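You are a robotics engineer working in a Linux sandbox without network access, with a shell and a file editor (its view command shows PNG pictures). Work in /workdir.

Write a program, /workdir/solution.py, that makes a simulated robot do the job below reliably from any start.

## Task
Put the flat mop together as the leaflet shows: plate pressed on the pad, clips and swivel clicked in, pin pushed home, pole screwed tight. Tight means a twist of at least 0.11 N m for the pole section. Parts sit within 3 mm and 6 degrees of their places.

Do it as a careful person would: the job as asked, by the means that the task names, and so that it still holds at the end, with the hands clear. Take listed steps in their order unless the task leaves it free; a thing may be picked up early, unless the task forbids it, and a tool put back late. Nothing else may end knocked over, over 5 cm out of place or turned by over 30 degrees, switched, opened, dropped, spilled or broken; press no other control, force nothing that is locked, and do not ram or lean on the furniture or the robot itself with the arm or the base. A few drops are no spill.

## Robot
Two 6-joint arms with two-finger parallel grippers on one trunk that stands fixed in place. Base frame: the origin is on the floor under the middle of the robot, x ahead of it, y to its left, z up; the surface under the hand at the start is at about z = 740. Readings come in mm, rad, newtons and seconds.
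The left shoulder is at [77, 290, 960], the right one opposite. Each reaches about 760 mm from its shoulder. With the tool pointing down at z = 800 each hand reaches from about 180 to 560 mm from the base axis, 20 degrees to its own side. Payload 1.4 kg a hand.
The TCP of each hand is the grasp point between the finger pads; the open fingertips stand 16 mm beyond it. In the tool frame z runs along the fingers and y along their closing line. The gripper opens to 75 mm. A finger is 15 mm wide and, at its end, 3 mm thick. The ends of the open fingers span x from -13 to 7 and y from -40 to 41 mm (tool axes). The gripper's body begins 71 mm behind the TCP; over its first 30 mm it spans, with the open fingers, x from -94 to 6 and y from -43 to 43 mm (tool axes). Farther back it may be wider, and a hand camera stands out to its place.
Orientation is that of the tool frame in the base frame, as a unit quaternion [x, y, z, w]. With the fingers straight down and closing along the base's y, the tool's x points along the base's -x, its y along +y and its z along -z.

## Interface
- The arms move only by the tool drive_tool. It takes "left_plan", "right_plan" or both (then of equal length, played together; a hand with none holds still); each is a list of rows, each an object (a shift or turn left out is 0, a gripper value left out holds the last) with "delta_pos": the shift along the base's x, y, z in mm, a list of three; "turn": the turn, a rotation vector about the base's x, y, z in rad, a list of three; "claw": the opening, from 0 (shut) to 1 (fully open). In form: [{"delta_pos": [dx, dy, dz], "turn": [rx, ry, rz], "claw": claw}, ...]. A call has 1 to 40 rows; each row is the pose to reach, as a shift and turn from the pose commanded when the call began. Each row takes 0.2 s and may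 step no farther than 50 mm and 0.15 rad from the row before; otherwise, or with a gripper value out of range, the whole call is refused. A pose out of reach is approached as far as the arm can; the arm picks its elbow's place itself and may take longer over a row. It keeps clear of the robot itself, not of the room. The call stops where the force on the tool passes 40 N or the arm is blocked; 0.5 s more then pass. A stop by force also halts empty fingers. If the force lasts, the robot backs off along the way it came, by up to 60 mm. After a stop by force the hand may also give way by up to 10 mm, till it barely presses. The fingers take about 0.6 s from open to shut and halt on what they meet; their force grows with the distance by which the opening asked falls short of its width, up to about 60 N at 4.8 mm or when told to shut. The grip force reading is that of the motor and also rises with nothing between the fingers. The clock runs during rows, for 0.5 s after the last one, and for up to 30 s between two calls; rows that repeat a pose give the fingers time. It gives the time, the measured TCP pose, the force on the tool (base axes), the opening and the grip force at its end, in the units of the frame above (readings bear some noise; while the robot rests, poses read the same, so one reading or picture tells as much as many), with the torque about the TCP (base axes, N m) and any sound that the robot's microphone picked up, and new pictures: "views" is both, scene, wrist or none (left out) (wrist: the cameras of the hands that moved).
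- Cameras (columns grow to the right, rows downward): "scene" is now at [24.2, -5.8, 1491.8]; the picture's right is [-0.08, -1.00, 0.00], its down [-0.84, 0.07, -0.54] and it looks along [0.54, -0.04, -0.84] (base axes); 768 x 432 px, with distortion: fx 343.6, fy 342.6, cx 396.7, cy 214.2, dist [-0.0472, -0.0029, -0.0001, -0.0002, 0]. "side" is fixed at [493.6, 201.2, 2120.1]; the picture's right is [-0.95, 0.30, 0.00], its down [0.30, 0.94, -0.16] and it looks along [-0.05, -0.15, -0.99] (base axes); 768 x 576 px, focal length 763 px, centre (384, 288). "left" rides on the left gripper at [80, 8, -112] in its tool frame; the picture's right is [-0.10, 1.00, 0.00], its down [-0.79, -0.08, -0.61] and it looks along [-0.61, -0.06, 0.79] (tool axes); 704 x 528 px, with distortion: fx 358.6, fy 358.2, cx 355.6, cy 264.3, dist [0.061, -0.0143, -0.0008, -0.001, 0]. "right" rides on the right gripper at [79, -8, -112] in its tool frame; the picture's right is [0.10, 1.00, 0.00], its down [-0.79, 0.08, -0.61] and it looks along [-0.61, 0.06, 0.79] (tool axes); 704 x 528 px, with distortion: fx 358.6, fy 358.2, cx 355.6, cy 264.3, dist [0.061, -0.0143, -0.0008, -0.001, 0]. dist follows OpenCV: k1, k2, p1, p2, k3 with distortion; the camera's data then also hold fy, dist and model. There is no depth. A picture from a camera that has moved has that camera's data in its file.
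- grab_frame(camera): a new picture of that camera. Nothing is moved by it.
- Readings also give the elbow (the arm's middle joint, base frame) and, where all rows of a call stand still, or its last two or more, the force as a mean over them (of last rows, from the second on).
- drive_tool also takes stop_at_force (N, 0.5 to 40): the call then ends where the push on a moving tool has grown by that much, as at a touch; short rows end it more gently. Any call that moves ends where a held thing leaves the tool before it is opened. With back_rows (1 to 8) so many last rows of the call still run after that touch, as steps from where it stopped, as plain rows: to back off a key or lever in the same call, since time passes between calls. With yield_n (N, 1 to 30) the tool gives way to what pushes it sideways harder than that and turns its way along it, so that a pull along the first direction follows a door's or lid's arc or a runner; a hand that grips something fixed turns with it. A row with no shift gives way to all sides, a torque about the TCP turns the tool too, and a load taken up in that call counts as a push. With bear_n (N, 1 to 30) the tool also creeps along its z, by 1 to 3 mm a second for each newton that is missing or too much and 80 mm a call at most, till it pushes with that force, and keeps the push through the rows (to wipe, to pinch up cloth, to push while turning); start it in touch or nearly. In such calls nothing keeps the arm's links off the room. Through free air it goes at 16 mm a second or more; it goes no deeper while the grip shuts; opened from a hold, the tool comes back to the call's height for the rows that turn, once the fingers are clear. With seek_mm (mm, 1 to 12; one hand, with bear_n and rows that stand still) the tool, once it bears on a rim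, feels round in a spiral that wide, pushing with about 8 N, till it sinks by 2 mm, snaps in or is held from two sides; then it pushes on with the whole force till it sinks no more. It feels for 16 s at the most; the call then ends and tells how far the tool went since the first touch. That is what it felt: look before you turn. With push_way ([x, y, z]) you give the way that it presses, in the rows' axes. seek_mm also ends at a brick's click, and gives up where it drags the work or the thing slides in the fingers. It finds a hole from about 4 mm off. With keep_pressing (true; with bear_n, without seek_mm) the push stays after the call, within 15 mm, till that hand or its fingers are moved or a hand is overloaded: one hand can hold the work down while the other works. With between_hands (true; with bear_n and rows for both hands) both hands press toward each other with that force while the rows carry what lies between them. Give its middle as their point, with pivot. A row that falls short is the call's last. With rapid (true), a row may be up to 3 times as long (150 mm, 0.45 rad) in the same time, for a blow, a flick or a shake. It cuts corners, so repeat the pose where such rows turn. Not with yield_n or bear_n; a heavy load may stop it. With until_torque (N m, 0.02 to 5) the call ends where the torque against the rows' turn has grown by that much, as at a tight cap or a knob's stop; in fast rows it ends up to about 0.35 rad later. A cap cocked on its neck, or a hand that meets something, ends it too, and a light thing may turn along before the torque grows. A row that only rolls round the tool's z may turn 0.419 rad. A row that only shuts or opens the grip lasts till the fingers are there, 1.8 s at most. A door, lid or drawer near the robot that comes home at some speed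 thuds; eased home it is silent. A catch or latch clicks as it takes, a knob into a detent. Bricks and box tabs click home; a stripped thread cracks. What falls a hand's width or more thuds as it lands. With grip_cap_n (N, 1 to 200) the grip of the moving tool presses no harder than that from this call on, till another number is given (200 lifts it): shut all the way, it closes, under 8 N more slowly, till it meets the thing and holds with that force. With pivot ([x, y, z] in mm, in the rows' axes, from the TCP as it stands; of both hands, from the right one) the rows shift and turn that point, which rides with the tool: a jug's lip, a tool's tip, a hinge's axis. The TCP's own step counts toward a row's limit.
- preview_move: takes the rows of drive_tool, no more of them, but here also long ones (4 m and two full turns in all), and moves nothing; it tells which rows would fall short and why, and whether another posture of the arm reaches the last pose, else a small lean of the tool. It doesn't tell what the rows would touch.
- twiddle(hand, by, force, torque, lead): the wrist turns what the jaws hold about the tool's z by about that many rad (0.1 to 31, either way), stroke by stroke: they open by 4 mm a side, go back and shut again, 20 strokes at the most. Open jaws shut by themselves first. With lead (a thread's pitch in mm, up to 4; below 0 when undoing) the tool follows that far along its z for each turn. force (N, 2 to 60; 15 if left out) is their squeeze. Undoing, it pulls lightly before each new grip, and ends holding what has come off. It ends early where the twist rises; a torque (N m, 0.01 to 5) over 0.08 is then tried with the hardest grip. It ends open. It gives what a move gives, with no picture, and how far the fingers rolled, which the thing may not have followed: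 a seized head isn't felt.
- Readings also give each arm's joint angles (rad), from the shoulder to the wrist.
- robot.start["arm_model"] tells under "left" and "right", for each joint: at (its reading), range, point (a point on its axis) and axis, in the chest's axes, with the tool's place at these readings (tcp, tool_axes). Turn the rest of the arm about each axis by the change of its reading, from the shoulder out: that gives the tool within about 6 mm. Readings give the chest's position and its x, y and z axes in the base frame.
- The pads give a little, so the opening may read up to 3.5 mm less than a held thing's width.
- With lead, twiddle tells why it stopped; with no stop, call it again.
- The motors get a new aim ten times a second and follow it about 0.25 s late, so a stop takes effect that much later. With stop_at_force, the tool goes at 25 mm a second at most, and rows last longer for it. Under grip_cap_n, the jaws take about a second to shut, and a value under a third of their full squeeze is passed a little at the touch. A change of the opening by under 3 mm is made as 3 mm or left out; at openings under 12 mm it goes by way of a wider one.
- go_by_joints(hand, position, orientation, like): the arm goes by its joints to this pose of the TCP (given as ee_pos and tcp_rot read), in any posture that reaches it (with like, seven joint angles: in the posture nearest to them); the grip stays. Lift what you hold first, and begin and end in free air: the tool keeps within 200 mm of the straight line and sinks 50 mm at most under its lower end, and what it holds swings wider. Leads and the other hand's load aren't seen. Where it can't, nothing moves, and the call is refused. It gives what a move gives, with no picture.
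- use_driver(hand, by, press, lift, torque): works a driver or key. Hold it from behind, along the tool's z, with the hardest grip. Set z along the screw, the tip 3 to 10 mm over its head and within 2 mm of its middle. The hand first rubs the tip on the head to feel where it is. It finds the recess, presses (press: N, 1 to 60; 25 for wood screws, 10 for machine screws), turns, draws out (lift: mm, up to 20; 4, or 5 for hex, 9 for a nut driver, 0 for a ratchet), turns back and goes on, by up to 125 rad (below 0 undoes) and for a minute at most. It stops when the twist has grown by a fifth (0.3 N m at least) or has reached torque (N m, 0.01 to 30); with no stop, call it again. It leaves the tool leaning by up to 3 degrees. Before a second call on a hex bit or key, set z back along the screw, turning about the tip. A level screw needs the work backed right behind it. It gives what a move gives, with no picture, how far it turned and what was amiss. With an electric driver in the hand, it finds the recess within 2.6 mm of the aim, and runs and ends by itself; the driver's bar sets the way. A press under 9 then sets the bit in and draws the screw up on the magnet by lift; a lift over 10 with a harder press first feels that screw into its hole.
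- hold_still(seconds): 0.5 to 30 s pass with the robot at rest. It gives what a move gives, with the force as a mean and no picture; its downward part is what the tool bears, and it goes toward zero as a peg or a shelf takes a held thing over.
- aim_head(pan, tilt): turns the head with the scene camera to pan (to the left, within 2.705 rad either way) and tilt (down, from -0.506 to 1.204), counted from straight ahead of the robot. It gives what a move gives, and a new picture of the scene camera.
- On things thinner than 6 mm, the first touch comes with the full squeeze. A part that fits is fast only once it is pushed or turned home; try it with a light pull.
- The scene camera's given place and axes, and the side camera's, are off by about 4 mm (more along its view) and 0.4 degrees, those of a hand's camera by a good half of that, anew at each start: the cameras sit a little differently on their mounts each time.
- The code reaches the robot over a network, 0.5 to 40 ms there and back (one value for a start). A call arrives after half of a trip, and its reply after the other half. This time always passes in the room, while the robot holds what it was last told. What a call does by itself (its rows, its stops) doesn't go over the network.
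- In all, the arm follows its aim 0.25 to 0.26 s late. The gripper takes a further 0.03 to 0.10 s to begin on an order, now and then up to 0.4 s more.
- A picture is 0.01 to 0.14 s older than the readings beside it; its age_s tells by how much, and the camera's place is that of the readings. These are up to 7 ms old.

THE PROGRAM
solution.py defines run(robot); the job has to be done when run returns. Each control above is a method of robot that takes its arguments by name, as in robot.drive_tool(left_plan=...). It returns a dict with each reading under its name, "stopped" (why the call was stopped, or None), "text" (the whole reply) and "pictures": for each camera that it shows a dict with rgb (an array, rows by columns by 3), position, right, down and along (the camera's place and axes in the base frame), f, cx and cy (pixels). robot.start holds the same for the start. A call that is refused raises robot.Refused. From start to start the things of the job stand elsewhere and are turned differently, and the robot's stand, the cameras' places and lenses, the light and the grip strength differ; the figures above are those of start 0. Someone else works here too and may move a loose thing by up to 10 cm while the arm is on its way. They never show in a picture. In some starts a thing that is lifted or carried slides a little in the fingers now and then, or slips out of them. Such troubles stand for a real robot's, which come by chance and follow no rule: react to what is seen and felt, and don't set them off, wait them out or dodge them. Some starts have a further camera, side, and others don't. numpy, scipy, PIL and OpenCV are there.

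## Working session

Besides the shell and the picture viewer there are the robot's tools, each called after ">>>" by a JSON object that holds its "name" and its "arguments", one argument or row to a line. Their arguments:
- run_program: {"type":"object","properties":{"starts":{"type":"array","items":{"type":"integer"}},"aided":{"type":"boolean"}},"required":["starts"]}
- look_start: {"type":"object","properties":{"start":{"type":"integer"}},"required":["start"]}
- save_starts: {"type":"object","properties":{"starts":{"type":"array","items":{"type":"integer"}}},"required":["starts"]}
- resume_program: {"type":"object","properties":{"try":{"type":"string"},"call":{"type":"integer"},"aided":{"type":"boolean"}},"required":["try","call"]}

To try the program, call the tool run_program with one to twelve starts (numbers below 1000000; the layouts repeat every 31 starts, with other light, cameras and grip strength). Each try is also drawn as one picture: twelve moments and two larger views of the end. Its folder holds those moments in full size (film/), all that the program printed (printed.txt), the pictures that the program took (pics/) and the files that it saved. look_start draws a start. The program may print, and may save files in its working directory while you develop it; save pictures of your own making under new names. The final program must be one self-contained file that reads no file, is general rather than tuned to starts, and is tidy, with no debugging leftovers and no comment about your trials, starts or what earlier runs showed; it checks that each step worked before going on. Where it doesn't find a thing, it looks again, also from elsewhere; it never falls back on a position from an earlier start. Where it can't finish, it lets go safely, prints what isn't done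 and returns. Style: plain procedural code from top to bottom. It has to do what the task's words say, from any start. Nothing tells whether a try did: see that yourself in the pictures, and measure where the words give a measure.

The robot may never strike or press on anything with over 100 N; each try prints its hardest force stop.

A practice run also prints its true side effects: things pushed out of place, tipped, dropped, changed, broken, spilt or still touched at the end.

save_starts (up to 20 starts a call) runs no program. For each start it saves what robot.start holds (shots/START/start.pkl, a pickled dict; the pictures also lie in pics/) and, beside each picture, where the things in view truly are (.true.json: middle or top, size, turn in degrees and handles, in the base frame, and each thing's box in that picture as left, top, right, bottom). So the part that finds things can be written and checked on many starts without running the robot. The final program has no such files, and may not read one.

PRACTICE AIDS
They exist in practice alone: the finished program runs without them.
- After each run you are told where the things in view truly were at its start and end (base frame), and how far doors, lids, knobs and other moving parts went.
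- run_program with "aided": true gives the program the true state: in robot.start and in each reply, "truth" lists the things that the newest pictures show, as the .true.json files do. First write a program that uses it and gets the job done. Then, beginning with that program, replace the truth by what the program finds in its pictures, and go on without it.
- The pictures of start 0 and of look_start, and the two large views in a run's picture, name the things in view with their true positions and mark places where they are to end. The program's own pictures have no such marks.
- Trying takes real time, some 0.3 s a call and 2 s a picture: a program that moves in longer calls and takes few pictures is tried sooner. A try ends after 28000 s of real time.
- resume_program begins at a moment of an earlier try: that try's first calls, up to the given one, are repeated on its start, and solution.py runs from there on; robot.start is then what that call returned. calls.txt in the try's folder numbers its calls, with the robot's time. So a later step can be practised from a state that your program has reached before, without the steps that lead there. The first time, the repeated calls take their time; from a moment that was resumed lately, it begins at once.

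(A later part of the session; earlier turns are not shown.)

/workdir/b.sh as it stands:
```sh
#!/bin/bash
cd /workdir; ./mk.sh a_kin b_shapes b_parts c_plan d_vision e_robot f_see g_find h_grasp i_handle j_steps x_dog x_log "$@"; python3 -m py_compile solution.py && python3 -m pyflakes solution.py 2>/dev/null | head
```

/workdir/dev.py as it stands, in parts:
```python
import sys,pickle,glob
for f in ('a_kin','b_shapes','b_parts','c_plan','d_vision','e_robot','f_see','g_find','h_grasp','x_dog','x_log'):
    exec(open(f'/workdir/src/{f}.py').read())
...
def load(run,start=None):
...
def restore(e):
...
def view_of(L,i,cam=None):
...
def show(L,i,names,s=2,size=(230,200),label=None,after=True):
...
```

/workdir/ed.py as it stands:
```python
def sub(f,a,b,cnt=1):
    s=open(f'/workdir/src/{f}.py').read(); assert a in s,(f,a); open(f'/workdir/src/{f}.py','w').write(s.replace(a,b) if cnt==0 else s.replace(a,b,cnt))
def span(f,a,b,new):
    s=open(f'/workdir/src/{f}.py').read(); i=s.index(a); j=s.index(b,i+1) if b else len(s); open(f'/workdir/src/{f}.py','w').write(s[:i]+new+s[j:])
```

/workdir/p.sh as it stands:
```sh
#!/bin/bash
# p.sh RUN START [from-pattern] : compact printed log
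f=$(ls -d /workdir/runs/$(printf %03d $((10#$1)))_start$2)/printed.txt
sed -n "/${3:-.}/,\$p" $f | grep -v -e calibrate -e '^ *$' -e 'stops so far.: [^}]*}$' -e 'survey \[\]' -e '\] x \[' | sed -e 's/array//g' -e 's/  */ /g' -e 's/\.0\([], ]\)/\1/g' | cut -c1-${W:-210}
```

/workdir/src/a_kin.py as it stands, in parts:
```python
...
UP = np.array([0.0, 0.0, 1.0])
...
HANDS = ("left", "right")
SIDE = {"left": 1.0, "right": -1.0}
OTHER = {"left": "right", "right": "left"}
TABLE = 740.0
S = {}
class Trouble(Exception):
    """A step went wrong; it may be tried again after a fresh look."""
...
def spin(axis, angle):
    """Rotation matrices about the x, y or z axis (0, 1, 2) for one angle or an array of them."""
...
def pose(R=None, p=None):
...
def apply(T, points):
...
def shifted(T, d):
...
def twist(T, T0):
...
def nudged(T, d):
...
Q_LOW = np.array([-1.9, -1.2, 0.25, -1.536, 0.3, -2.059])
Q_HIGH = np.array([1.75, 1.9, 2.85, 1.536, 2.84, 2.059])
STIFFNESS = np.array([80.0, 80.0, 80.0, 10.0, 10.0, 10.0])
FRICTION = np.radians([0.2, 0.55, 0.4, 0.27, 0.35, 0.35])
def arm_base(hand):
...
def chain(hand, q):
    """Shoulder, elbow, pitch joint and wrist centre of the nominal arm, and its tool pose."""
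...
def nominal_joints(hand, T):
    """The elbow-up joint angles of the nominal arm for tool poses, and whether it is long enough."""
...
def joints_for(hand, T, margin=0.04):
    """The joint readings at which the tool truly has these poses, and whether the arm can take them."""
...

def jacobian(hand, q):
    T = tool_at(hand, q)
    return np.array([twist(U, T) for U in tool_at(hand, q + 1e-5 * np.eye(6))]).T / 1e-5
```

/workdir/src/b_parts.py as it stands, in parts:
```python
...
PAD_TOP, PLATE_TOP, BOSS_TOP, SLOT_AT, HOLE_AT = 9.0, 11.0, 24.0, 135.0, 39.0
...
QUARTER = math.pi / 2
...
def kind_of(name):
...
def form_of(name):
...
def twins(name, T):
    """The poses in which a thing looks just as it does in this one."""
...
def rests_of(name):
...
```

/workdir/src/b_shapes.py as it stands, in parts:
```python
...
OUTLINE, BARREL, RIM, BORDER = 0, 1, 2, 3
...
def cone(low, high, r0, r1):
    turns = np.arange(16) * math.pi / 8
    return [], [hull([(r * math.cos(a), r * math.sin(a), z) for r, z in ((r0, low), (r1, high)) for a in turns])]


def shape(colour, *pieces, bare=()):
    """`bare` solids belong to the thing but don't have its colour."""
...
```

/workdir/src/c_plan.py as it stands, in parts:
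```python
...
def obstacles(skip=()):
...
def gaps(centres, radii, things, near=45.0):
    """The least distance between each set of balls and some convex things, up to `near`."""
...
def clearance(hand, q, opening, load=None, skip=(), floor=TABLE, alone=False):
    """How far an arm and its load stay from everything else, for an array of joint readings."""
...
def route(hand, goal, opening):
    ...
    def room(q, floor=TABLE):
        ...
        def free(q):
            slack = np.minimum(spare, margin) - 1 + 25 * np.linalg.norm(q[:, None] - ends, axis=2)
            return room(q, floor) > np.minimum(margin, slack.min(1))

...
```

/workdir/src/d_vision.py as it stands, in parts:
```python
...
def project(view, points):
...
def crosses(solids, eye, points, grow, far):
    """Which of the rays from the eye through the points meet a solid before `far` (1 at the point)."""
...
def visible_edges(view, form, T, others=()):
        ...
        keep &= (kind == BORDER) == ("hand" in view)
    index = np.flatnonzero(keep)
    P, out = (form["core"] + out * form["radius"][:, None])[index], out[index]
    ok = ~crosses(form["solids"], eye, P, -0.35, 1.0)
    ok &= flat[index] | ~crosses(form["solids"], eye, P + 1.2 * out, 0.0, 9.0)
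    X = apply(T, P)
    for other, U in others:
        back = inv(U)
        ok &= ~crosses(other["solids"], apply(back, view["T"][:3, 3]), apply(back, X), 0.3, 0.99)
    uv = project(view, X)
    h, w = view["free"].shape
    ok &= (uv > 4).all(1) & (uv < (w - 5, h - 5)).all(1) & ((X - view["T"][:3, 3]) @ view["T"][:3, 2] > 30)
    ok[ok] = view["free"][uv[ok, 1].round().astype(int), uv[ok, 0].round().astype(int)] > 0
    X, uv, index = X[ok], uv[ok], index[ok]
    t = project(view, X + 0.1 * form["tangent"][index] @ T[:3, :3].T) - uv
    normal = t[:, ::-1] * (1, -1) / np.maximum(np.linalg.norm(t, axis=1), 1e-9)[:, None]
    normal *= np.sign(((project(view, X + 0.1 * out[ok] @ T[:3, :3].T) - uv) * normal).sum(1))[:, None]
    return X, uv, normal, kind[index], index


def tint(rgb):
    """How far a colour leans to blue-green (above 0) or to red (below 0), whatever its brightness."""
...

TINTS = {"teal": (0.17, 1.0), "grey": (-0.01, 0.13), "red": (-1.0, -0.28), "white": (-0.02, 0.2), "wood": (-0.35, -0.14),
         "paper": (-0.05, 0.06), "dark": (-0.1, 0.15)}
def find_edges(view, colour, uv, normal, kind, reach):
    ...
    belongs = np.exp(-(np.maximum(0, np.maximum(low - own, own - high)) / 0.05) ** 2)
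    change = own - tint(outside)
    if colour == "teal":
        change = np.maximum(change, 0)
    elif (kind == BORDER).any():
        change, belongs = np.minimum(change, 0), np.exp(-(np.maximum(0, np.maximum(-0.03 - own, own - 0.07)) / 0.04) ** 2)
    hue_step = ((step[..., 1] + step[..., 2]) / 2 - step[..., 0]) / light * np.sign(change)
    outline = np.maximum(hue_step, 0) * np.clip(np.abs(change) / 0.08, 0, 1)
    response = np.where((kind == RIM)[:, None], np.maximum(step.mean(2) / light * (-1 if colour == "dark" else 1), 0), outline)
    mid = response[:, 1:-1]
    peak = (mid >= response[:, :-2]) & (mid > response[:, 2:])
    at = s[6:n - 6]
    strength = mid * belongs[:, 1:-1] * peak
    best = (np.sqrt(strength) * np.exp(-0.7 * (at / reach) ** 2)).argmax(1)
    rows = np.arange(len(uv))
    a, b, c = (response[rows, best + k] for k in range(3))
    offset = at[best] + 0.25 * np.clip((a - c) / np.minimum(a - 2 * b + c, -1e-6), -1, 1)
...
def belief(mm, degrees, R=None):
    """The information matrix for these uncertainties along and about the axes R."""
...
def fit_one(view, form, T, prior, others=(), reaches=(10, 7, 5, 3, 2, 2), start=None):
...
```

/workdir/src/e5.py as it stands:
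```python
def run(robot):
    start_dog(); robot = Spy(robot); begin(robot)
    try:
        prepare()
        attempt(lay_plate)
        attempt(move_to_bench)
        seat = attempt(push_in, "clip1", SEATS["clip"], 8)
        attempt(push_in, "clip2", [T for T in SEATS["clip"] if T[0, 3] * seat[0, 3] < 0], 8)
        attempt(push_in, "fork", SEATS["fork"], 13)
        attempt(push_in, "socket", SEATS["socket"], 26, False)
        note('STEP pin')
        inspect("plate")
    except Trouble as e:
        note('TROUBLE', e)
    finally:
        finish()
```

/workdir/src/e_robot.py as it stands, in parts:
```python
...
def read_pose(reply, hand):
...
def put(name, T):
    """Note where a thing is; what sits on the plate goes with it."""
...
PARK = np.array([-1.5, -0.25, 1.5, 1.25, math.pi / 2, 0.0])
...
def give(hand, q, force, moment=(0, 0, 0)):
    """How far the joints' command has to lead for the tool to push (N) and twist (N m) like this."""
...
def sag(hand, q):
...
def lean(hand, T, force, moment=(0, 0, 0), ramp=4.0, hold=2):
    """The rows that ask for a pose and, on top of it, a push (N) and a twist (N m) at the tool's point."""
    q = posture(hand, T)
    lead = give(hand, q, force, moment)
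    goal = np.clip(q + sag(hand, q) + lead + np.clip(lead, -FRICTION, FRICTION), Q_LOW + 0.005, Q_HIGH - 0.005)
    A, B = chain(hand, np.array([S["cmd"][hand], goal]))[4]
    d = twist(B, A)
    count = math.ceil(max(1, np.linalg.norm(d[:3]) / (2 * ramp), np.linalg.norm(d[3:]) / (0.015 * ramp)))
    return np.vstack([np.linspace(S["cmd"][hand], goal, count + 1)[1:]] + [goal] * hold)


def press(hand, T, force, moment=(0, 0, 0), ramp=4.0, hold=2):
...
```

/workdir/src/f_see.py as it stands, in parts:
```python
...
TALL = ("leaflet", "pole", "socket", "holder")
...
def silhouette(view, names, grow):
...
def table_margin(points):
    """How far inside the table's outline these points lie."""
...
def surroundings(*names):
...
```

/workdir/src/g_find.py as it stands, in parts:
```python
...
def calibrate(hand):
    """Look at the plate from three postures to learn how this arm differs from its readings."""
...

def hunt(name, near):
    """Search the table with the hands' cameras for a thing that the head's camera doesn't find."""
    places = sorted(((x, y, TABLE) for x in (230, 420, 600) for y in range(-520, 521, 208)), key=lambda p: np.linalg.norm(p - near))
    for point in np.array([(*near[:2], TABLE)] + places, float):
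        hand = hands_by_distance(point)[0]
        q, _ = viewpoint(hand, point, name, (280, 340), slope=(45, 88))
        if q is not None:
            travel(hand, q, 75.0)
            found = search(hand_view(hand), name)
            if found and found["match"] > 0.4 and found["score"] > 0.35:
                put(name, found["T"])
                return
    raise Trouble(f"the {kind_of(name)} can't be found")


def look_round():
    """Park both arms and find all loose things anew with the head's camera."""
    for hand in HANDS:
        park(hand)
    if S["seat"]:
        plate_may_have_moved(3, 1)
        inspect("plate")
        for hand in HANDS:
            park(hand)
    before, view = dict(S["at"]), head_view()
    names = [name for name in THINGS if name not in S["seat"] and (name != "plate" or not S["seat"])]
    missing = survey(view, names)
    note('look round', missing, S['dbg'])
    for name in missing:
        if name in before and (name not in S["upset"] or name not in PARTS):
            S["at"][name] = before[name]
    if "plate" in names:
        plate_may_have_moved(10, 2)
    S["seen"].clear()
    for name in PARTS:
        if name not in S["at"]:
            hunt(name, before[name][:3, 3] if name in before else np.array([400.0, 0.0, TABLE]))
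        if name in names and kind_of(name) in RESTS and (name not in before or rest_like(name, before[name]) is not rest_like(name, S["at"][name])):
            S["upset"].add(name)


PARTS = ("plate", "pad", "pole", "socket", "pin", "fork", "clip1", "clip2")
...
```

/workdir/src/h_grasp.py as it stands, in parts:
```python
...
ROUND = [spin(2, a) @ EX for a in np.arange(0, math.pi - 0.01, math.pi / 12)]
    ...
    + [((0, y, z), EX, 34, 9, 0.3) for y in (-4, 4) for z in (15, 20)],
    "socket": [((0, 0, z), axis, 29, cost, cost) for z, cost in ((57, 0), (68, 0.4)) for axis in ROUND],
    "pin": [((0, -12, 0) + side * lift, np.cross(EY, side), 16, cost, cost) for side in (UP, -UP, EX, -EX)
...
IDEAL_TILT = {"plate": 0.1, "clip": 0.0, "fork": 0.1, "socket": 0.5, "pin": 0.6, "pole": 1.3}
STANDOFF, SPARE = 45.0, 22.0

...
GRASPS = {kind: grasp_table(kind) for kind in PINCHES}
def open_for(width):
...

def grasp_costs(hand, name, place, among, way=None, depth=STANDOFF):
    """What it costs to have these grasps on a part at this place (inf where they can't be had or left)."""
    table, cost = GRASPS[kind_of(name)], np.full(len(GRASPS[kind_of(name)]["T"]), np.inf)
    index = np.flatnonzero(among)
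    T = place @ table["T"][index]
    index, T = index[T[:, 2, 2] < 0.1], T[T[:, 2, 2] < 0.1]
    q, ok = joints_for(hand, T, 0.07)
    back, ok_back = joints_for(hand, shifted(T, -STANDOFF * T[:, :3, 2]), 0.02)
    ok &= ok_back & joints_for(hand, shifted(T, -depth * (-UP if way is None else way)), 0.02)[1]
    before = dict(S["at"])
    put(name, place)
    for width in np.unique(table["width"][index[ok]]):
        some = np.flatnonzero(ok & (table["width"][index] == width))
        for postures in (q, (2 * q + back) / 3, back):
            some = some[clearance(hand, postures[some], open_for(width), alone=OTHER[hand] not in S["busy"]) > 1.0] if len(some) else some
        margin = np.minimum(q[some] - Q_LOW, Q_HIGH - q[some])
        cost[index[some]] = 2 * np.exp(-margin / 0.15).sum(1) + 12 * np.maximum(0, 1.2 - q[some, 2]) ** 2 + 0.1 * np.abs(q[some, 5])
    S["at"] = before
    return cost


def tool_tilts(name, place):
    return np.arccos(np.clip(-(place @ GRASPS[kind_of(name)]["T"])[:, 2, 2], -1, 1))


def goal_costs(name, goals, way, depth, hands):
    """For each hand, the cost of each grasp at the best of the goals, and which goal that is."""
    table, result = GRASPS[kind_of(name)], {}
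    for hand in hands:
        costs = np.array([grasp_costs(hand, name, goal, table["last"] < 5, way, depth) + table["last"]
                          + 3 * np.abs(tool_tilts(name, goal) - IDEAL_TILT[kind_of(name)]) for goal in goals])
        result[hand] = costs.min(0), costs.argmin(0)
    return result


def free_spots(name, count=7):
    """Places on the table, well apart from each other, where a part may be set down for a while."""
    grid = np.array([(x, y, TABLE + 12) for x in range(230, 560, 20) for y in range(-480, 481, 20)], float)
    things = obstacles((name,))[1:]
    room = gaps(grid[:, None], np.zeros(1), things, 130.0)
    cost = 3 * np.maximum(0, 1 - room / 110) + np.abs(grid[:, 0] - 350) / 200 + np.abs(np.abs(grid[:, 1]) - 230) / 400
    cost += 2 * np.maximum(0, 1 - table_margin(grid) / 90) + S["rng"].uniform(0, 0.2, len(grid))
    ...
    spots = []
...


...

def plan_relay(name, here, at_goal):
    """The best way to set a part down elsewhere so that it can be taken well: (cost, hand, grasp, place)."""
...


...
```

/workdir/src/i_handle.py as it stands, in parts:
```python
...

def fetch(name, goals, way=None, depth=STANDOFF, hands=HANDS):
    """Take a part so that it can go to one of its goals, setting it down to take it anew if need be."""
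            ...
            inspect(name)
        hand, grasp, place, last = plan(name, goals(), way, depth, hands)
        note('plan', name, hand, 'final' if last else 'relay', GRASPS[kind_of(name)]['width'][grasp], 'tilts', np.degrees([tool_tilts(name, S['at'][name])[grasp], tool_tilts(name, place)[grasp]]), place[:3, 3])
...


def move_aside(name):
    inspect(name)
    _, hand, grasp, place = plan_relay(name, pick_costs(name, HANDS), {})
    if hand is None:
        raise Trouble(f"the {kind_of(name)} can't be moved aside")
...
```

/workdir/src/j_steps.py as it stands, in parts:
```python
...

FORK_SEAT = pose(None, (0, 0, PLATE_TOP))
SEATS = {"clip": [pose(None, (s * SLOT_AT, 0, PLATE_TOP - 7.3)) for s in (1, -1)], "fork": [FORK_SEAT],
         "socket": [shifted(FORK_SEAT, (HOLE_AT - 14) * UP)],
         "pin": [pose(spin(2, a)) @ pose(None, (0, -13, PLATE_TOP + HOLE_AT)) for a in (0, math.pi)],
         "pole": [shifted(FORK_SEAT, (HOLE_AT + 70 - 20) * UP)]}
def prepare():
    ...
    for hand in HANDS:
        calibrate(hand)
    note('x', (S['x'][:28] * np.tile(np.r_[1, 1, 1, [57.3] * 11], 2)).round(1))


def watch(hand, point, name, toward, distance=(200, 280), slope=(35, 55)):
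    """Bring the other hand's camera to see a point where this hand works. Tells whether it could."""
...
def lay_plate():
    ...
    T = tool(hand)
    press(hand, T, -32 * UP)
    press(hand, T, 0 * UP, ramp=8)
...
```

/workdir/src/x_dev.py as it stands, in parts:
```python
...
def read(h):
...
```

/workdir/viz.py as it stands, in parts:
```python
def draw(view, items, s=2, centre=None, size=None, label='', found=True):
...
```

```bash
cd /workdir; cat > t16.py <<'EOF'
exec(open('dev.py').read())
for run,st,i,h in ((17,22,80,'right'),(17,16,85,'left'),(17,16,91,'left')):
    L=load(run,st); e=L[i]; restore(L[i-1])
    print(run,st,np.degrees(S['q'][h]),e[h+'_contact_force'],e[h+'_wrist_torque'])
    P=e['kw'][h+'_plan']; print(len(P),[(np.round(r['delta_pos']),np.round(r['turn'],2)) for r in (P[0],P[min(22,len(P)-1)],P[-1])], np.array(e[h+'_ee_pos'])-S['read'][h][:3,3])
    print(np.degrees(give(h,S['q'][h],-32*UP)))
L=load(17,16); e=L[32]; restore(L[31]); h='right'
S['aim']=e['S']['aim']
P=e['kw'][h+'_plan']
T=np.array([nudged(S['aim'][h],np.r_[r['delta_pos'],r['turn']]) for r in P]); q=nominal_joints(h,T)[0]
print(np.column_stack([np.degrees(q),T[:,:3,3]])[5:14].round(0)); print(e['right_ee_pos'],e['left_ee_pos'])
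print([ (k,v) for k,v in e.items() if 'reach' in k])
EOF
python3 t16.py; W=250 ./p.sh 17 3 "STEP push_in ('clip2" | head -12
```

```text
17 22 [ 32.21  62.31  61.48  20.39 109.23  27.9 ] [-2.1, -1.3, 2.7] [0.05, 0.12, -0.02]
33 [(array([-5., -2., -7.]), array([-0.01,  0.02,  0.  ])), (array([-121.,  -59., -124.]), array([-0.22,  0.47,  0.04])), (array([-168.,  -84., -151.]), array([-0.29,  0.64,  0.04]))] [-1.   1.4 -1.9]
[ 0.08 13.14  7.76 18.9  -5.96 -0.08]
17 16 [ 19.46  58.21  65.52  52.18  75.92 110.38] [0.6, -0.3, 3.4] [0.0, 0.21, -0.04]
23 [(array([-4.,  3., -7.]), array([0.02, 0.02, 0.  ])), (array([ -95.,   71., -115.]), array([ 0.35,  0.32, -0.03])), (array([ -95.,   71., -115.]), array([ 0.35,  0.32, -0.03]))] [ 0.  -0.6 -1.4]
[ 0.03 11.37  6.19  6.17 12.64 -0.07]
17 16 [ 23.77  25.22 126.81  25.11  76.44 114.59] [0.1, -0.9, 0.4] [0.03, -0.01, -0.04]
3 [(array([0., 0., 0.]), array([0., 0., 0.])), (array([0., 0., 0.]), array([0., 0., 0.])), (array([0., 0., 0.]), array([0., 0., 0.]))] [-0.3 -0.1 -4.1]
[ 0.02  7.2   4.59  5.98 12.15  0.15]
[[ -70.  -28.   72.   60.   90.    2.  144. -534. 1309.]
 [ -67.  -30.   70.   57.   90.    3.  149. -512. 1344.]
 [ -64.  -33.   67.   55.   91.    3.  150. -487. 1377.]
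 [ -61.  -35.   64.   53.   91.    4.  147. -459. 1408.]
 [ 121.  -17.   66. -125.   89. -176.  140. -429. 1437.]
 [ 124.  -13.   65. -121.   89. -176.  128. -398. 1462.]
 [ 127.   -9.   64. -117.   89. -175.  111. -366. 1485.]
 [ 130.   -5.   63. -114.   89. -175.   91. -335. 1504.]
 [ 132.   -1.   63. -110.   89. -175.   66. -305. 1519.]]
[144.3, -452.8, 1411.5] [515.9, 53.0, 814.6]
[('right hand out of reach, approached as far as the arm can', "row 10 (row 10: the arm can't take that pose from this posture; short by 31.0 mm and 0.105 rad)")]
[128 t=172] STEP push_in ('clip2',)
[134 t=193] spot clip2 (0.68, 57, 0.88, ([-2.1 , 1.61, -0.94, 0.01, 0.02, -0.96]))
[134 t=193] plan clip2 left relay 26 tilts [15.02 15. ] [250. 100. 740.]
[136 t=197] spot clip2 (0.82, 43, 0.67, ([26.01, 53.82, -2.78, 10.78, -2.55, 1.79]))
[136 t=197] TROUBLE the clip lies otherwise than it seemed
[142 t=213] look round ['socket'] {'leaflet': (0.9, 0.83), 'plate': False, 'pad': False, 'holder': (0.55, 0.75), 'pole': (0.68, 0.95), 'socket': None, 'pin': (0.54, 0.85), 'fork': (0.78, 0.92), 'clip1': False, 'clip2': (0.83, 0.74)}
[185 t=354] STEP push_in ('clip2',)
[190 t=366] spot clip2 (0.64, 53, 0.76, ([-1.12, -0.25, -1.39, 0.02, -0.03, -4.96]))
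[190 t=366] plan clip2 left relay 26 tilts [14.97 15. ] [250. 100. 740.]
[192 t=371] spot clip2 (0.98, 75, 9, ([ 0.1 , 0.4 , 0.13, -0.02, 0.02, 0.31]))
[194 t=372] spot clip2 (0.94, 72, 9, ([ 0.16, -0.43, -0.38, -0.02, 0.18, -0.2 ]))
[195 t=373] at grasp [-0.16 0.71 0.58 0.15 -0.02 0.11]
```

```bash
cd /workdir; cat > t16.py <<'EOF'
exec(open('dev.py').read())
import os
rows=[]
for d in sorted(glob.glob('runs/01[1-7]_*')):
    if not os.path.exists(d+'/log.pkl'): continue
    L=pickle.load(open(d+'/log.pkl','rb'))
    for i,e in enumerate(L[:-1]):
        if e['call']=='drive_tool' and not e['stopped']:
            for h in HANDS:
                if h+'_plan' in e['kw'] and 'aim' in L[i+1]['S']:
                    t=twist(L[i+1]['S']['aim'][h],read_pose(e,h))
                    rows.append((np.linalg.norm(t[:3]),np.linalg.norm(t[3:]),len(e['kw'][h+'_plan']),np.linalg.norm(e[h+'_contact_force']),d[5:],i))
for r in sorted(rows,key=lambda r:-r[0])[:8]: print(np.round(r[:4],2),r[4:])
for r in sorted(rows,key=lambda r:-r[1])[:4]: print(np.round(r[:4],2),r[4:])
L=load(17,3)
v=view_of(L,142); a=draw(v,[],2,(560,220),(400,260))
L=load(17,7)
b=[show(L,i,['fork'],2,(200,170)) for i in (246,253,294)]+[show(L,i,['socket'],2,(200,170)) for i in (321,348)]+[show(L,355,['plate','fork'],2,(200,170))]
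im=np.vstack([np.hstack(b[:3]),np.hstack(b[3:])])
cv2.imwrite('v/a.png',im); cv2.imwrite('v/b.png',a)
EOF
rm -f v/a.png v/b.png; python3 t16.py
```

```text
[139.24   0.38  22.    27.6 ] ('017_start7', 74)
[101.46   0.19  16.    27.67] ('015_start21', 66)
[92.83  0.19 15.   28.92] ('016_start3', 50)
[92.2   0.19 15.   29.11] ('017_start3', 70)
[91.26  0.19  7.   28.69] ('013_start3', 63)
[90.26  0.18 14.   28.85] ('015_start3', 68)
[87.71  0.2  14.   28.85] ('015_start13', 48)
[79.93  0.09  5.   32.3 ] ('013_start3', 106)
[139.24   0.38  22.    27.6 ] ('017_start7', 74)
[87.71  0.2  14.   28.85] ('015_start13', 48)
[92.83  0.19 15.   28.92] ('016_start3', 50)
[101.46   0.19  16.    27.67] ('015_start21', 66)
```

View /workdir/v/a.png

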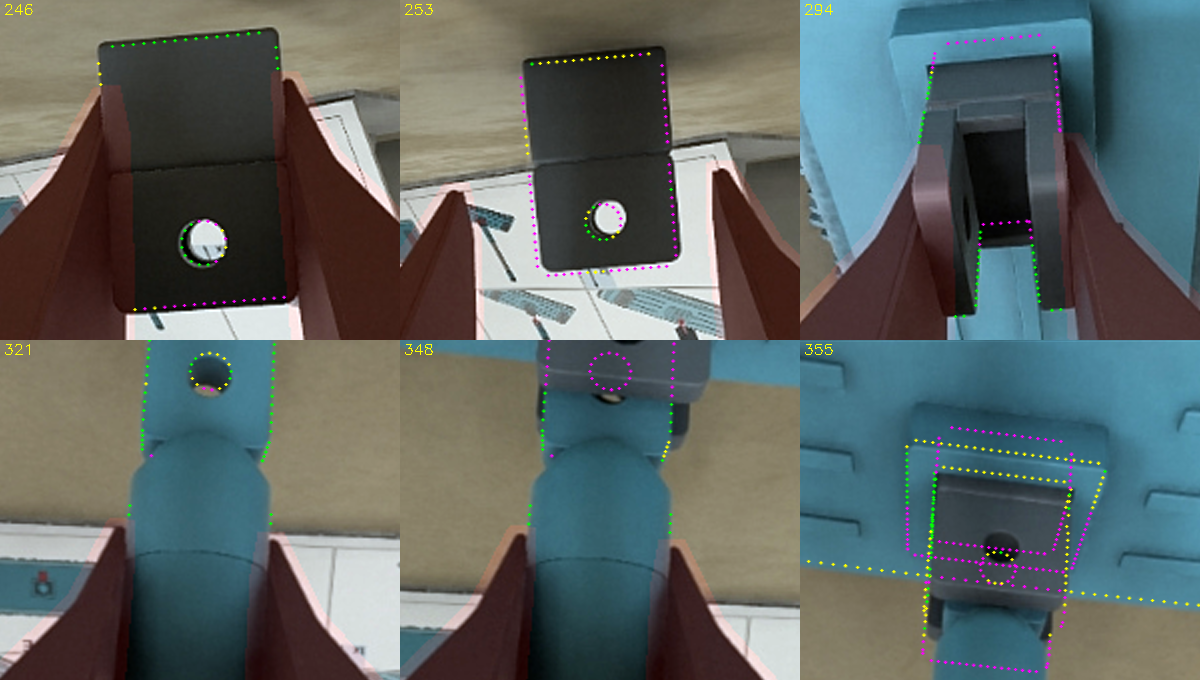

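View /workdir/v/b.png

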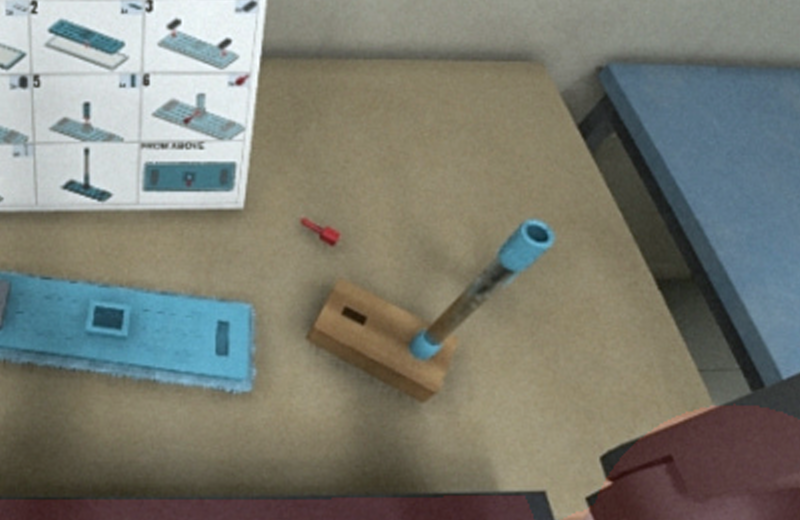

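```bash
cd /workdir; cat > t17.py <<'EOF'
exec(open('dev.py').read())
exec(open('src/i_handle.py').read())
import re
# refit logged looks: resting grey parts and held parts
res=[]
for run,st in ((17,7),(17,3)):
    L=load(run,st)
    for line in open(glob.glob(f'runs/{run:03d}_start{st}')[0]+'/printed.txt'):
        m=re.match(r'\[(\d+) t=\d+\] (spot|load) (fork|clip.|socket) ',line)
        if m and (st==7 or 246<int(m[1])<300 or int(m[1])>640):
            i=int(m[1]); n=m[3]; v=view_of(L,i); T=L[i+1]['S']['at'][n]
            r=fit_one(v,form_of(n),T,belief((2,2,2),(2,2,3)),surroundings(n),(14,10,7,5,3,2,2))
            res.append((st,i,m[2],n,round(r['score'],2),round(np.linalg.norm(twist(r['T'],T)[:3]),1),round(57*np.linalg.norm(twist(r['T'],T)[3:]),1)))
pickle.dump(res,open(sys.argv[1],'wb'))
EOF
python3 t17.py /tmp/r0.pkl
cat > ed3.py <<'EOF'
from ed import *
sub('d_vision','''    response = np.where((kind == RIM)''','''    if colour == "grey":
        shaded = (inside.mean(2) < 70) & (own > -0.07) & (own < 0.2)
        backdrop = (outside.mean(2) > 160) | (tint(outside) < -0.04) | (tint(outside) > 0.17)
        outline += 0.2 * np.maximum(-step.mean(2) / light, 0) * (shaded & backdrop)
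        belongs = np.maximum(belongs, shaded)
    belongs = belongs * cv2.remap(view["free"], grid[:, 5:n - 5].copy(), None, cv2.INTER_NEAREST)
    response = np.where((kind == RIM)''')
EOF
python3 ed3.py; python3 t17.py /tmp/r1.pkl; python3 - <<'EOF'
import pickle
a,b=(pickle.load(open(f'/tmp/r{k}.pkl','rb')) for k in (0,1))
for x,y in zip(a,b): print(*x,'->',*y[4:])
EOF
```

```text
7 91 spot clip1 0.89 0.3 0.5 -> 0.89 0.3 0.5
7 93 spot clip1 0.89 0.1 0.2 -> 0.89 0.1 0.2
7 95 spot clip1 0.76 0.4 0.5 -> 0.87 0.1 0.3
7 104 load clip1 0.71 0.3 0.6 -> 0.83 0.6 0.5
7 106 load clip1 0.87 0.3 0.2 -> 0.92 0.2 0.3
7 167 spot clip2 0.86 0.5 1.7 -> 0.88 0.3 1.5
7 169 spot clip2 0.91 0.4 0.3 -> 0.92 0.4 0.3
7 171 spot clip2 0.88 0.2 0.2 -> 0.88 0.1 0.1
7 180 load clip2 0.87 0.1 0.3 -> 0.86 0.7 0.1
7 182 load clip2 0.93 0.5 0.3 -> 0.95 0.5 0.1
7 231 spot fork 0.81 0.1 0.3 -> 0.81 0.1 0.3
7 233 spot fork 0.88 0.6 1.8 -> 0.89 0.6 1.8
7 235 spot fork 0.92 0.1 0.4 -> 0.92 0.1 0.4
7 244 load fork 0.88 0.1 0.6 -> 0.91 0.2 0.8
7 246 load fork 0.47 0.3 0.3 -> 0.73 3.1 2.1
7 253 spot fork 0.25 1.3 0.8 -> 0.82 2.0 1.1
7 261 spot fork 0.79 0.2 0.6 -> 0.83 0.2 0.4
7 263 spot fork 0.68 0.1 0.4 -> 0.74 0.5 0.1
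7 267 load fork 0.67 0.3 0.3 -> 0.76 0.3 0.6
7 269 load fork 0.67 0.1 0.2 -> 0.7 0.1 0.1
7 309 spot socket 0.88 1.2 0.4 -> 0.88 1.2 0.4
7 311 spot socket 0.78 0.1 0.3 -> 0.78 0.1 0.3
7 313 spot socket 0.68 0.5 0.2 -> 0.68 0.5 0.2
7 318 load socket 0.7 0.3 0.4 -> 0.7 0.3 0.4
7 320 load socket 0.73 0.1 0.2 -> 0.73 0.1 0.2
3 251 spot fork 0.61 0.3 0.5 -> 0.61 0.3 0.5
3 253 spot fork 0.77 0.4 1.8 -> 0.8 0.3 1.6
3 255 spot fork 0.8 0.6 1.0 -> 0.85 0.5 1.0
3 260 load fork 0.8 0.2 0.2 -> 0.82 0.2 0.3
3 262 load fork 0.78 0.2 0.3 -> 0.82 0.3 0.4
3 267 spot fork 0.8 0.5 0.6 -> 0.8 0.5 0.6
3 269 spot fork 0.76 0.1 0.5 -> 0.76 0.1 0.5
3 271 spot fork 0.8 0.3 0.3 -> 0.8 0.3 0.3
3 275 load fork 0.77 0.5 0.6 -> 0.79 0.5 1.1
3 277 load fork 0.76 0.3 0.3 -> 0.8 0.3 0.5
3 284 spot fork 0.74 0.1 0.2 -> 0.74 0.1 0.2
3 286 spot fork 0.78 0.4 0.4 -> 0.78 0.4 0.4
3 288 spot fork 0.8 0.5 0.5 -> 0.8 0.5 0.5
3 293 load fork 0.75 0.5 0.9 -> 0.81 0.5 1.0
3 295 load fork 0.8 0.2 0.2 -> 0.82 0.2 0.3
3 643 spot fork 0.64 0.3 0.4 -> 0.64 0.3 0.4
3 645 spot fork 0.81 1.3 1.0 -> 0.81 1.3 1.0
3 647 spot fork 0.75 0.4 0.8 -> 0.76 0.4 0.9
3 656 load fork 0.8 0.2 0.3 -> 0.83 0.3 0.4
3 658 load fork 0.41 0.1 0.2 -> 0.49 1.0 0.6
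3 664 spot fork 0.26 2.4 1.4 -> 0.43 2.7 1.3
3 672 spot fork 0.69 0.4 0.5 -> 0.7 0.4 0.5
3 674 spot fork 0.69 0.8 0.9 -> 0.73 0.8 1.1
3 679 load fork 0.61 0.4 0.6 -> 0.66 0.4 0.6
3 681 load fork 0.65 0.3 0.7 -> 0.64 0.3 0.7
3 729 spot socket 0.69 0.7 0.5 -> 0.69 0.7 0.5
3 732 spot socket 0.55 0.2 0.5 -> 0.55 0.2 0.5
3 737 load socket 0.48 0.2 0.5 -> 0.48 0.2 0.4
3 740 load socket 0.23 1.0 0.9 -> 0.23 1.0 0.9
3 765 spot socket 0.8 0.5 0.3 -> 0.8 0.5 0.3
3 767 spot socket 0.72 0.1 0.4 -> 0.72 0.1 0.4
3 776 load socket 0.74 0.1 0.1 -> 0.74 0.1 0.1
3 778 load socket 0.58 1.5 1.9 -> 0.58 1.5 1.9
```

```bash
cd /workdir; cat > t16.py <<'EOF'
exec(open('dev.py').read())
L=load(17,3)
b=[show(L,i,['fork'],2,(200,170)) for i in (658,664)]+[show(L,i,['socket'],2,(200,170)) for i in (732,737,740,778)]
cv2.imwrite('v/a.png',np.vstack([np.hstack(b[:3]),np.hstack(b[3:])]))
EOF
rm -f v/a.png; python3 t16.py
```

```text
(no output)
```

View /workdir/v/a.png

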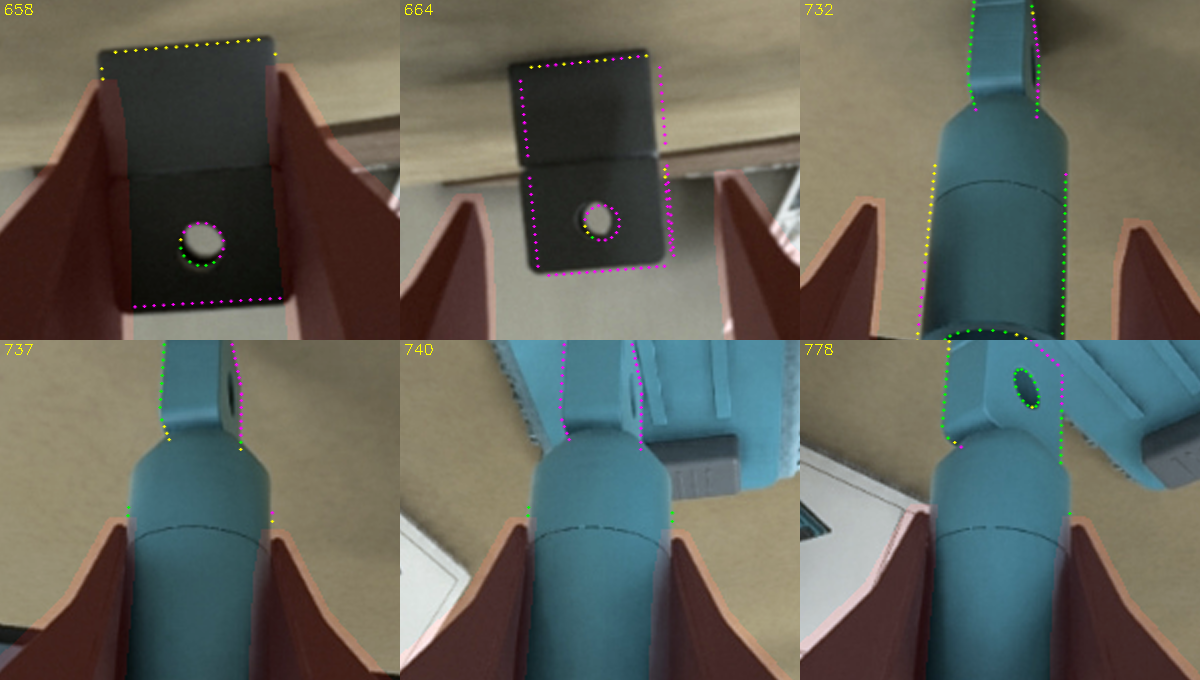

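```bash
cd /workdir; cat > ed4.py <<'EOF'
from ed import *
sub('d_vision','''backdrop = (outside.mean(2) > 160) | (tint(outside) < -0.04) | (tint(outside) > 0.17)''',
'''backdrop = (outside.mean(2) > 160) | (tint(outside) < -0.04) | (tint(outside) > 0.17) | (tint(outside) < 0.02) & (outside.mean(2) > 100)''')
sub('d_vision','"teal": (0.17, 1.0)','"teal": (0.13, 1.0)')
sub('d_vision','''        ok &= ~crosses(other["solids"], apply(back, view["T"][:3, 3]), apply(back, X), 0.3, 0.99)
''','''        ok &= ~crosses(other["solids"], apply(back, view["T"][:3, 3]), apply(back, X), 0.3, 0.99)
        if other["colour"] == form["colour"]:
            ok &= flat[index] | ~crosses(other["painted"], apply(back, view["T"][:3, 3]), apply(back @ T, P + 1.2 * out), 0.0, 9.0)
''')
sub('b_shapes','''    turns = np.arange(16) * math.pi / 8
    return [], [hull''','''    turns = np.arange(16) * math.pi / 8
    return [], [hull''')
# routes keep the wrist off the first axis and the hand low
sub('c_plan','''            return room(q, floor) > np.minimum(margin, slack.min(1))''','''            wrist = chain(hand, q)[3] - arm_base(hand)
            ahead = wrist[:, 0] * np.cos(q[:, 0]) - SIDE[hand] * wrist[:, 1] * np.sin(q[:, 0])
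            return (room(q, floor) > np.minimum(margin, slack.min(1))) & (ahead > 70) & (wrist[:, 2] < 420)''')
# press limit
sub('e_robot','''    goal = np.clip(q + sag(hand, q) + lead + np.clip(lead, -FRICTION, FRICTION), Q_LOW + 0.005, Q_HIGH - 0.005)
''','''    d = twist(*chain(hand, np.array([q + lead, q]))[4])
    lead /= max(1, np.linalg.norm(d[:3]) / 125, np.linalg.norm(d[3:]) / 0.33)
    goal = np.clip(q + sag(hand, q) + lead + np.clip(lead, -FRICTION, FRICTION), Q_LOW + 0.005, Q_HIGH - 0.005)
''')
sub('a_kin','''def jacobian(hand, q):''','''def softness(hand, q, way):
    """How many mm the tool gives along a way for each newton, for an array of joint readings."""
    slopes = (chain(hand, q[:, None] + 1e-4 * np.eye(6))[4][..., :3, 3] - chain(hand, q[:, None])[4][..., :3, 3]) @ way / 1e-4
    return (slopes ** 2 / STIFFNESS).sum(1) / 1000


def jacobian(hand, q):''')
span('h_grasp','def grasp_costs(','def tool_tilts(','''def grasp_costs(hand, name, place, among, depth=None):
    """What it costs to have these grasps on a part at this place (inf where they can't be had or left).

    With a depth, the place is a seat that the part is pushed into from so far.
    """
    table, cost = GRASPS[kind_of(name)], np.full(len(GRASPS[kind_of(name)]["T"]), np.inf)
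    way = way_in(name, place) if depth else -UP
    index = np.flatnonzero(among)
    T = place @ table["T"][index]
    index, T = index[T[:, 2, 2] < 0.1], T[T[:, 2, 2] < 0.1]
    q, ok = joints_for(hand, T, 0.07)
    index, T, q = index[ok], T[ok], q[ok]
    back, ok = joints_for(hand, shifted(T, -STANDOFF * T[:, :3, 2]), 0.02)
    ok &= joints_for(hand, shifted(T, -(depth or STANDOFF) * way), 0.02)[1]
    before = dict(S["at"])
    put(name, place)
    for width in np.unique(table["width"][index[ok]]):
        some = np.flatnonzero(ok & (table["width"][index] == width))
        for postures in (q, (2 * q + back) / 3, back):
            some = some[clearance(hand, postures[some], open_for(width), alone=OTHER[hand] not in S["busy"]) > 1.0] if len(some) else some
        margin = np.minimum(q[some] - Q_LOW, Q_HIGH - q[some])
        cost[index[some]] = 2 * np.exp(-margin / 0.15).sum(1) + 12 * np.maximum(0, 1.2 - q[some, 2]) ** 2 + 0.1 * np.abs(q[some, 5])
        if depth and name not in ("socket", "pole"):
            cost[index[some]] += 1.2 * np.maximum(0, softness(hand, q[some], way) - 3.2)
    S["at"] = before
    return cost


def way_in(name, place):
    return place[:3, 1] if name == "pin" else -UP


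''')
span('h_grasp','def goal_costs(','def free_spots(','''def goal_costs(name, goals, depth, hands):
    """For each hand and grasp: what the rest of the way costs, and the place to go to next."""
    table, onward = GRASPS[kind_of(name)], {}
    for hand in HANDS:
        costs = np.array([grasp_costs(hand, name, goal, (table["last"] < 5) & (hand in hands), depth) + table["last"]
                          + 3 * np.abs(tool_tilts(name, goal) - IDEAL_TILT[kind_of(name)]) for goal in goals])
        onward[hand] = costs.min(0), np.array(goals)[costs.argmin(0)]
    return onward


''')
span('h_grasp','def plan_relay(',None,'''def handling_costs(hand, name, place, among):
    return grasp_costs(hand, name, place, among) + np.maximum(0, tool_tilts(name, place) - 0.5) * (name != "pole")


def by_relay(name, onward, rests, wanted):
    """The costs of the wanted grasps if the part is set down on a free spot and taken anew for the way onward."""
    carry = GRASPS[kind_of(name)]["carry"]
    result = {hand: (np.full(len(carry), np.inf), np.tile(np.eye(4), (len(carry), 1, 1))) for hand in HANDS}
    turns = [spin(2, yaw) @ R for R in rests for yaw in np.arange(0, 2 * math.pi, math.pi / (2 if name == "socket" and R[2, 2] > 0.9 else 6))]
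    for point, spot_cost in free_spots(name):
        for place in (resting(name, R, point) for R in turns):
            then = min((cost + carry + handling_costs(hand, name, place, cost < cost.min() + 3)).min()
                       for hand, (cost, _) in onward.items()) if onward else 0.0
            for hand in HANDS:
                cost, places = result[hand]
                least = then + 0.5 * spot_cost + RELAY
                total = least + handling_costs(hand, name, place, wanted[hand] & (least < cost))
                places[total < cost] = place
                np.minimum(cost, total, out=cost)
    return result


def cheapest(here, onward):
    return min((((here[hand] + cost).min(), hand, (here[hand] + cost).argmin(), places[(here[hand] + cost).argmin()])
                for hand, (cost, places) in onward.items()), key=lambda choice: choice[0])


def pick_costs(name):
    carry = GRASPS[kind_of(name)]["carry"]
    here = {hand: handling_costs(hand, name, S["at"][name], np.isfinite(carry)) + carry for hand in HANDS}
    least = min(cost.min() for cost in here.values())
    return here, {hand: cost < least + 5 for hand, cost in here.items()}


def plan(name, goals, depth=STANDOFF, hands=HANDS):
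    """How to take a part next: (hand, grasp, where to, whether that is its goal)."""
    (here, good), at_goal = pick_costs(name), goal_costs(name, goals, depth, hands)
    ideal = min(cost.min() for cost, _ in at_goal.values())
    if not np.isfinite(ideal):
        raise Trouble(f"the place of the {kind_of(name)} is out of reach")
    direct = best = cheapest(here, at_goal)
    standing, lying = [rests_of(name)[1 if name == "pole" else 0] if name == "pole" else np.eye(3)], [R for R in rests_of(name) if abs(R[2, 2]) < 0.1]
    if best[0] > ideal + min(cost.min() for cost in here.values()) + RELAY + 1 and name != "plate":
        best = min(best, cheapest(here, by_relay(name, at_goal, standing, good)), key=lambda choice: choice[0])
        if best[0] > ideal + 12:
            once = by_relay(name, at_goal, standing, dict.fromkeys(HANDS, np.ones(len(here["left"]), bool)))
            onward = {hand: (np.minimum(at_goal[hand][0], once[hand][0]), None) for hand in HANDS}
            best = min(best, cheapest(here, by_relay(name, onward, lying or standing, good)), key=lambda choice: choice[0])
    if not np.isfinite(best[0]):
        raise Trouble(f"the {kind_of(name)} can't be taken as it lies")
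    return *best[1:], best is direct
''')
sub('h_grasp','''[rests_of(name)[1 if name == "pole" else 0] if name == "pole" else np.eye(3)], [R for R in rests_of(name) if abs(R[2, 2]) < 0.1]''',
 '''[spin(0, QUARTER * (name == "pole"))], [R for R in rests_of(name) if abs(R[2, 2]) < 0.1 and name != "pin"]''')
sub('h_grasp','STANDOFF, SPARE = 45.0, 22.0','STANDOFF, SPARE, RELAY = 45.0, 22.0, 1.5')
sub('h_grasp','''"socket": [((0, 0, z), axis, 29, cost, cost) for z, cost in ((57, 0), (68, 0.4)) for axis in ROUND],''',
 '''"socket": [((0, 0, z), axis, 29, cost + 2.5 * axis[1] ** 2, cost) for z, cost in ((57, 0), (68, 0.4)) for axis in ROUND],''')
sub('i_handle','def fetch(name, goals, way=None, depth=STANDOFF, hands=HANDS):','def fetch(name, goals, depth=STANDOFF, hands=HANDS):')
sub('i_handle','plan(name, goals(), way, depth, hands)','plan(name, goals(), depth, hands)')
sub('i_handle','''    _, hand, grasp, place = plan_relay(name, pick_costs(name, HANDS), {})
    if hand is None:''','''    here, good = pick_costs(name)
    cost, hand, grasp, place = cheapest(here, by_relay(name, {}, [np.eye(3)], good))
    if not np.isfinite(cost):
        cost, hand, grasp, place = cheapest(here, by_relay(name, {}, rests_of(name), good))
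    if not np.isfinite(cost):''')
sub('j_steps','FORK_SEAT = pose(None, (0, 0, PLATE_TOP))','FORK_SEAT = pose(None, (0, 0, 3.5))')
sub('j_steps','(0, -13, PLATE_TOP + HOLE_AT)) for a','(0, -13, 3.5 + HOLE_AT)) for a')
sub('e5','SEATS["fork"], 13','SEATS["fork"], 20.5')
sub('j_steps','press(hand, T, -32 * UP)','press(hand, T, -24 * UP, ramp=6)')
sub('g_find','''    places = sorted(((x, y, TABLE) for x in (230, 420, 600) for y in range(-520, 521, 208)), key=lambda p: np.linalg.norm(p - near))
    for point in np.array([(*near[:2], TABLE)] + places, float):
''','''    grid = np.array([(x, y, TABLE + 25) for x in range(160, 721, 20) for y in range(-600, 601, 20)], float)
    grid = grid[table_margin(grid) > 0]
    uv = np.clip(project(overview, grid).round().astype(int), 0, np.array(overview["free"].shape[::-1]) - 1)
    hidden = (silhouette(overview, TALL, 3) | (overview["free"] == 0))[uv[:, 1], uv[:, 0]]
    chance = 0.02 + hidden * (grid[:, 0] < 660) + (0 if near is None else 4 * np.exp(-(np.linalg.norm(grid - near, axis=1) / 120) ** 2))
    chance *= gaps(grid[:, None], np.zeros(1), obstacles(), 45.0) > 0
    covered = np.linalg.norm(grid[:, None] - grid, axis=2) < 110
    for _ in range(20):
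        point = grid[(covered @ chance).argmax()]
        chance *= np.where(np.linalg.norm(grid - point, axis=1) < 110, 0.05, 1)
''')
sub('g_find','def hunt(name, near):','def hunt(name, overview, near=None):')
sub('g_find','''hunt(name, before[name][:3, 3] if name in before else np.array([400.0, 0.0, TABLE]))''','''hunt(name, view, before[name][:3, 3] if name in before else None)''')
sub('j_steps','''        calibrate(hand)
''','''        calibrate(hand)
    for name in missing:
        if name in PARTS:
            hunt(name, view)
''')
EOF
python3 ed4.py; ./b.sh e5; cat > t18.py <<'EOF'
exec(open('dev.py').read())
exec(open('src/i_handle.py').read());exec(open('src/j_steps.py').read())
L=load(17,3)
for i,n,seats,d in ((251,'fork',SEATS['fork'],42),(267,'fork',SEATS['fork'],42),(134,'clip2',SEATS['clip'][1:],30),(134,'clip2',SEATS['clip'][:1],30),(727,'socket',SEATS['socket'],48),(800,'pin',SEATS['pin'],50)):
    restore(L[i+1]); t=time.time()
    if 'fork' in S['seat']: S['seat']['fork']=FORK_SEAT
    if 'socket' in S['seat']: S['seat']['socket']=SEATS['socket'][0]
    put('plate',S['at']['plate'])
    for k in range(3):
        h,g,p,last=plan(n,[T for seat in seats for T in twins(n,S['at']['plate']@seat)],d)
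        print(n,h,last,p[:3,3],p[2,:3],np.degrees([tool_tilts(n,S['at'][n])[g],tool_tilts(n,p)[g]]),round(time.time()-t,1),np.degrees(joints_for(h,p@GRASPS[kind_of(n)]['T'][g])[0]).round())
        if last: break
        put(n,p)
print(chain('left',PARK)[3]-arm_base('left'))
EOF
python3 t18.py
```

```text
fork left False [337.21 237.85 753.  ] [0. 1. 0.] [5.02 5.  ] 3.8 [ -0.  30. 123.  30.  87.  60.]
fork left False [350. 260. 740.] [0. 0. 1.] [40. 50.] 4.8 [ 30.  28. 136.  17. 141.  90.]
fork left True [387.31 -41.48 752.5 ] [0. 0. 1.] [10. 10.] 4.9 [ 48.  53.  68.  52.  83. -49.]
fork left False [337.21 237.85 753.  ] [0. 1. 0.] [ 9.86 10.  ] 4.1 [ -2.  33. 120.  33.  83.  58.]
fork left False [350. 260. 740.] [0. 0. 1.] [40. 50.] 5.2 [ 30.  28. 136.  17. 141.  90.]
fork left True [387.31 -41.48 752.5 ] [0. 0. 1.] [10. 10.] 5.3 [ 48.  53.  68.  52.  83. -49.]
clip2 right True [ 367.17 -174.41  752.7 ] [0. 0. 1.] [25.01 25.  ] 1.3 [ 18.  23. 127.  18.  68. -63.]
clip2 left True [407.6   92.54 752.7 ] [0. 0. 1.] [10.02 10.  ] 0.2 [28. 59. 65. 66. 88. 20.]
socket right True [386.8  -40.34 777.5 ] [0. 0. 1.] [29.66 30.  ] 0.2 [ 45.  26. 105.  28. 114.  48.]
pin right True [373.61 -38.78 791.5 ] [0. 0. 1.] [30. 30.] 0.2 [ 48.  28. 112.  21. 115.  51.]
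[ 15.04 212.02 330.7 ]
```

```bash
cd /workdir; cat > t16.py <<'EOF'
exec(open('dev.py').read())
exec(open('src/i_handle.py').read());exec(open('src/j_steps.py').read())
L=load(17,3); restore(L[135]); print(S['at']['clip2'][:3,3]); here,good=pick_costs('clip2'); print({h:c.min() for h,c in here.items()})
print(plan('clip2',list(twins('clip2',S['at']['plate']@SEATS['clip'][1])),30))
print(plan('clip2',list(twins('clip2',S['at']['plate']@SEATS['clip'][0])),30))
EOF
python3 t16.py
```

```text
[267.89 194.77 738.97]
{'left': 0.05391574438420205, 'right': 0.8870909690103367}
('right', 157, array([[   0.15,   -0.99,    0.  ,  367.17],
       [   0.99,    0.15,    0.  , -174.41],
       [   0.  ,    0.  ,    1.  ,  752.7 ],
       [   0.  ,    0.  ,    0.  ,    1.  ]]), True)
('left', 20, array([[  0.15,  -0.99,   0.  , 407.6 ],
       [  0.99,   0.15,   0.  ,  92.54],
       [  0.  ,   0.  ,   1.  , 752.7 ],
       [  0.  ,   0.  ,   0.  ,   1.  ]]), True)
```

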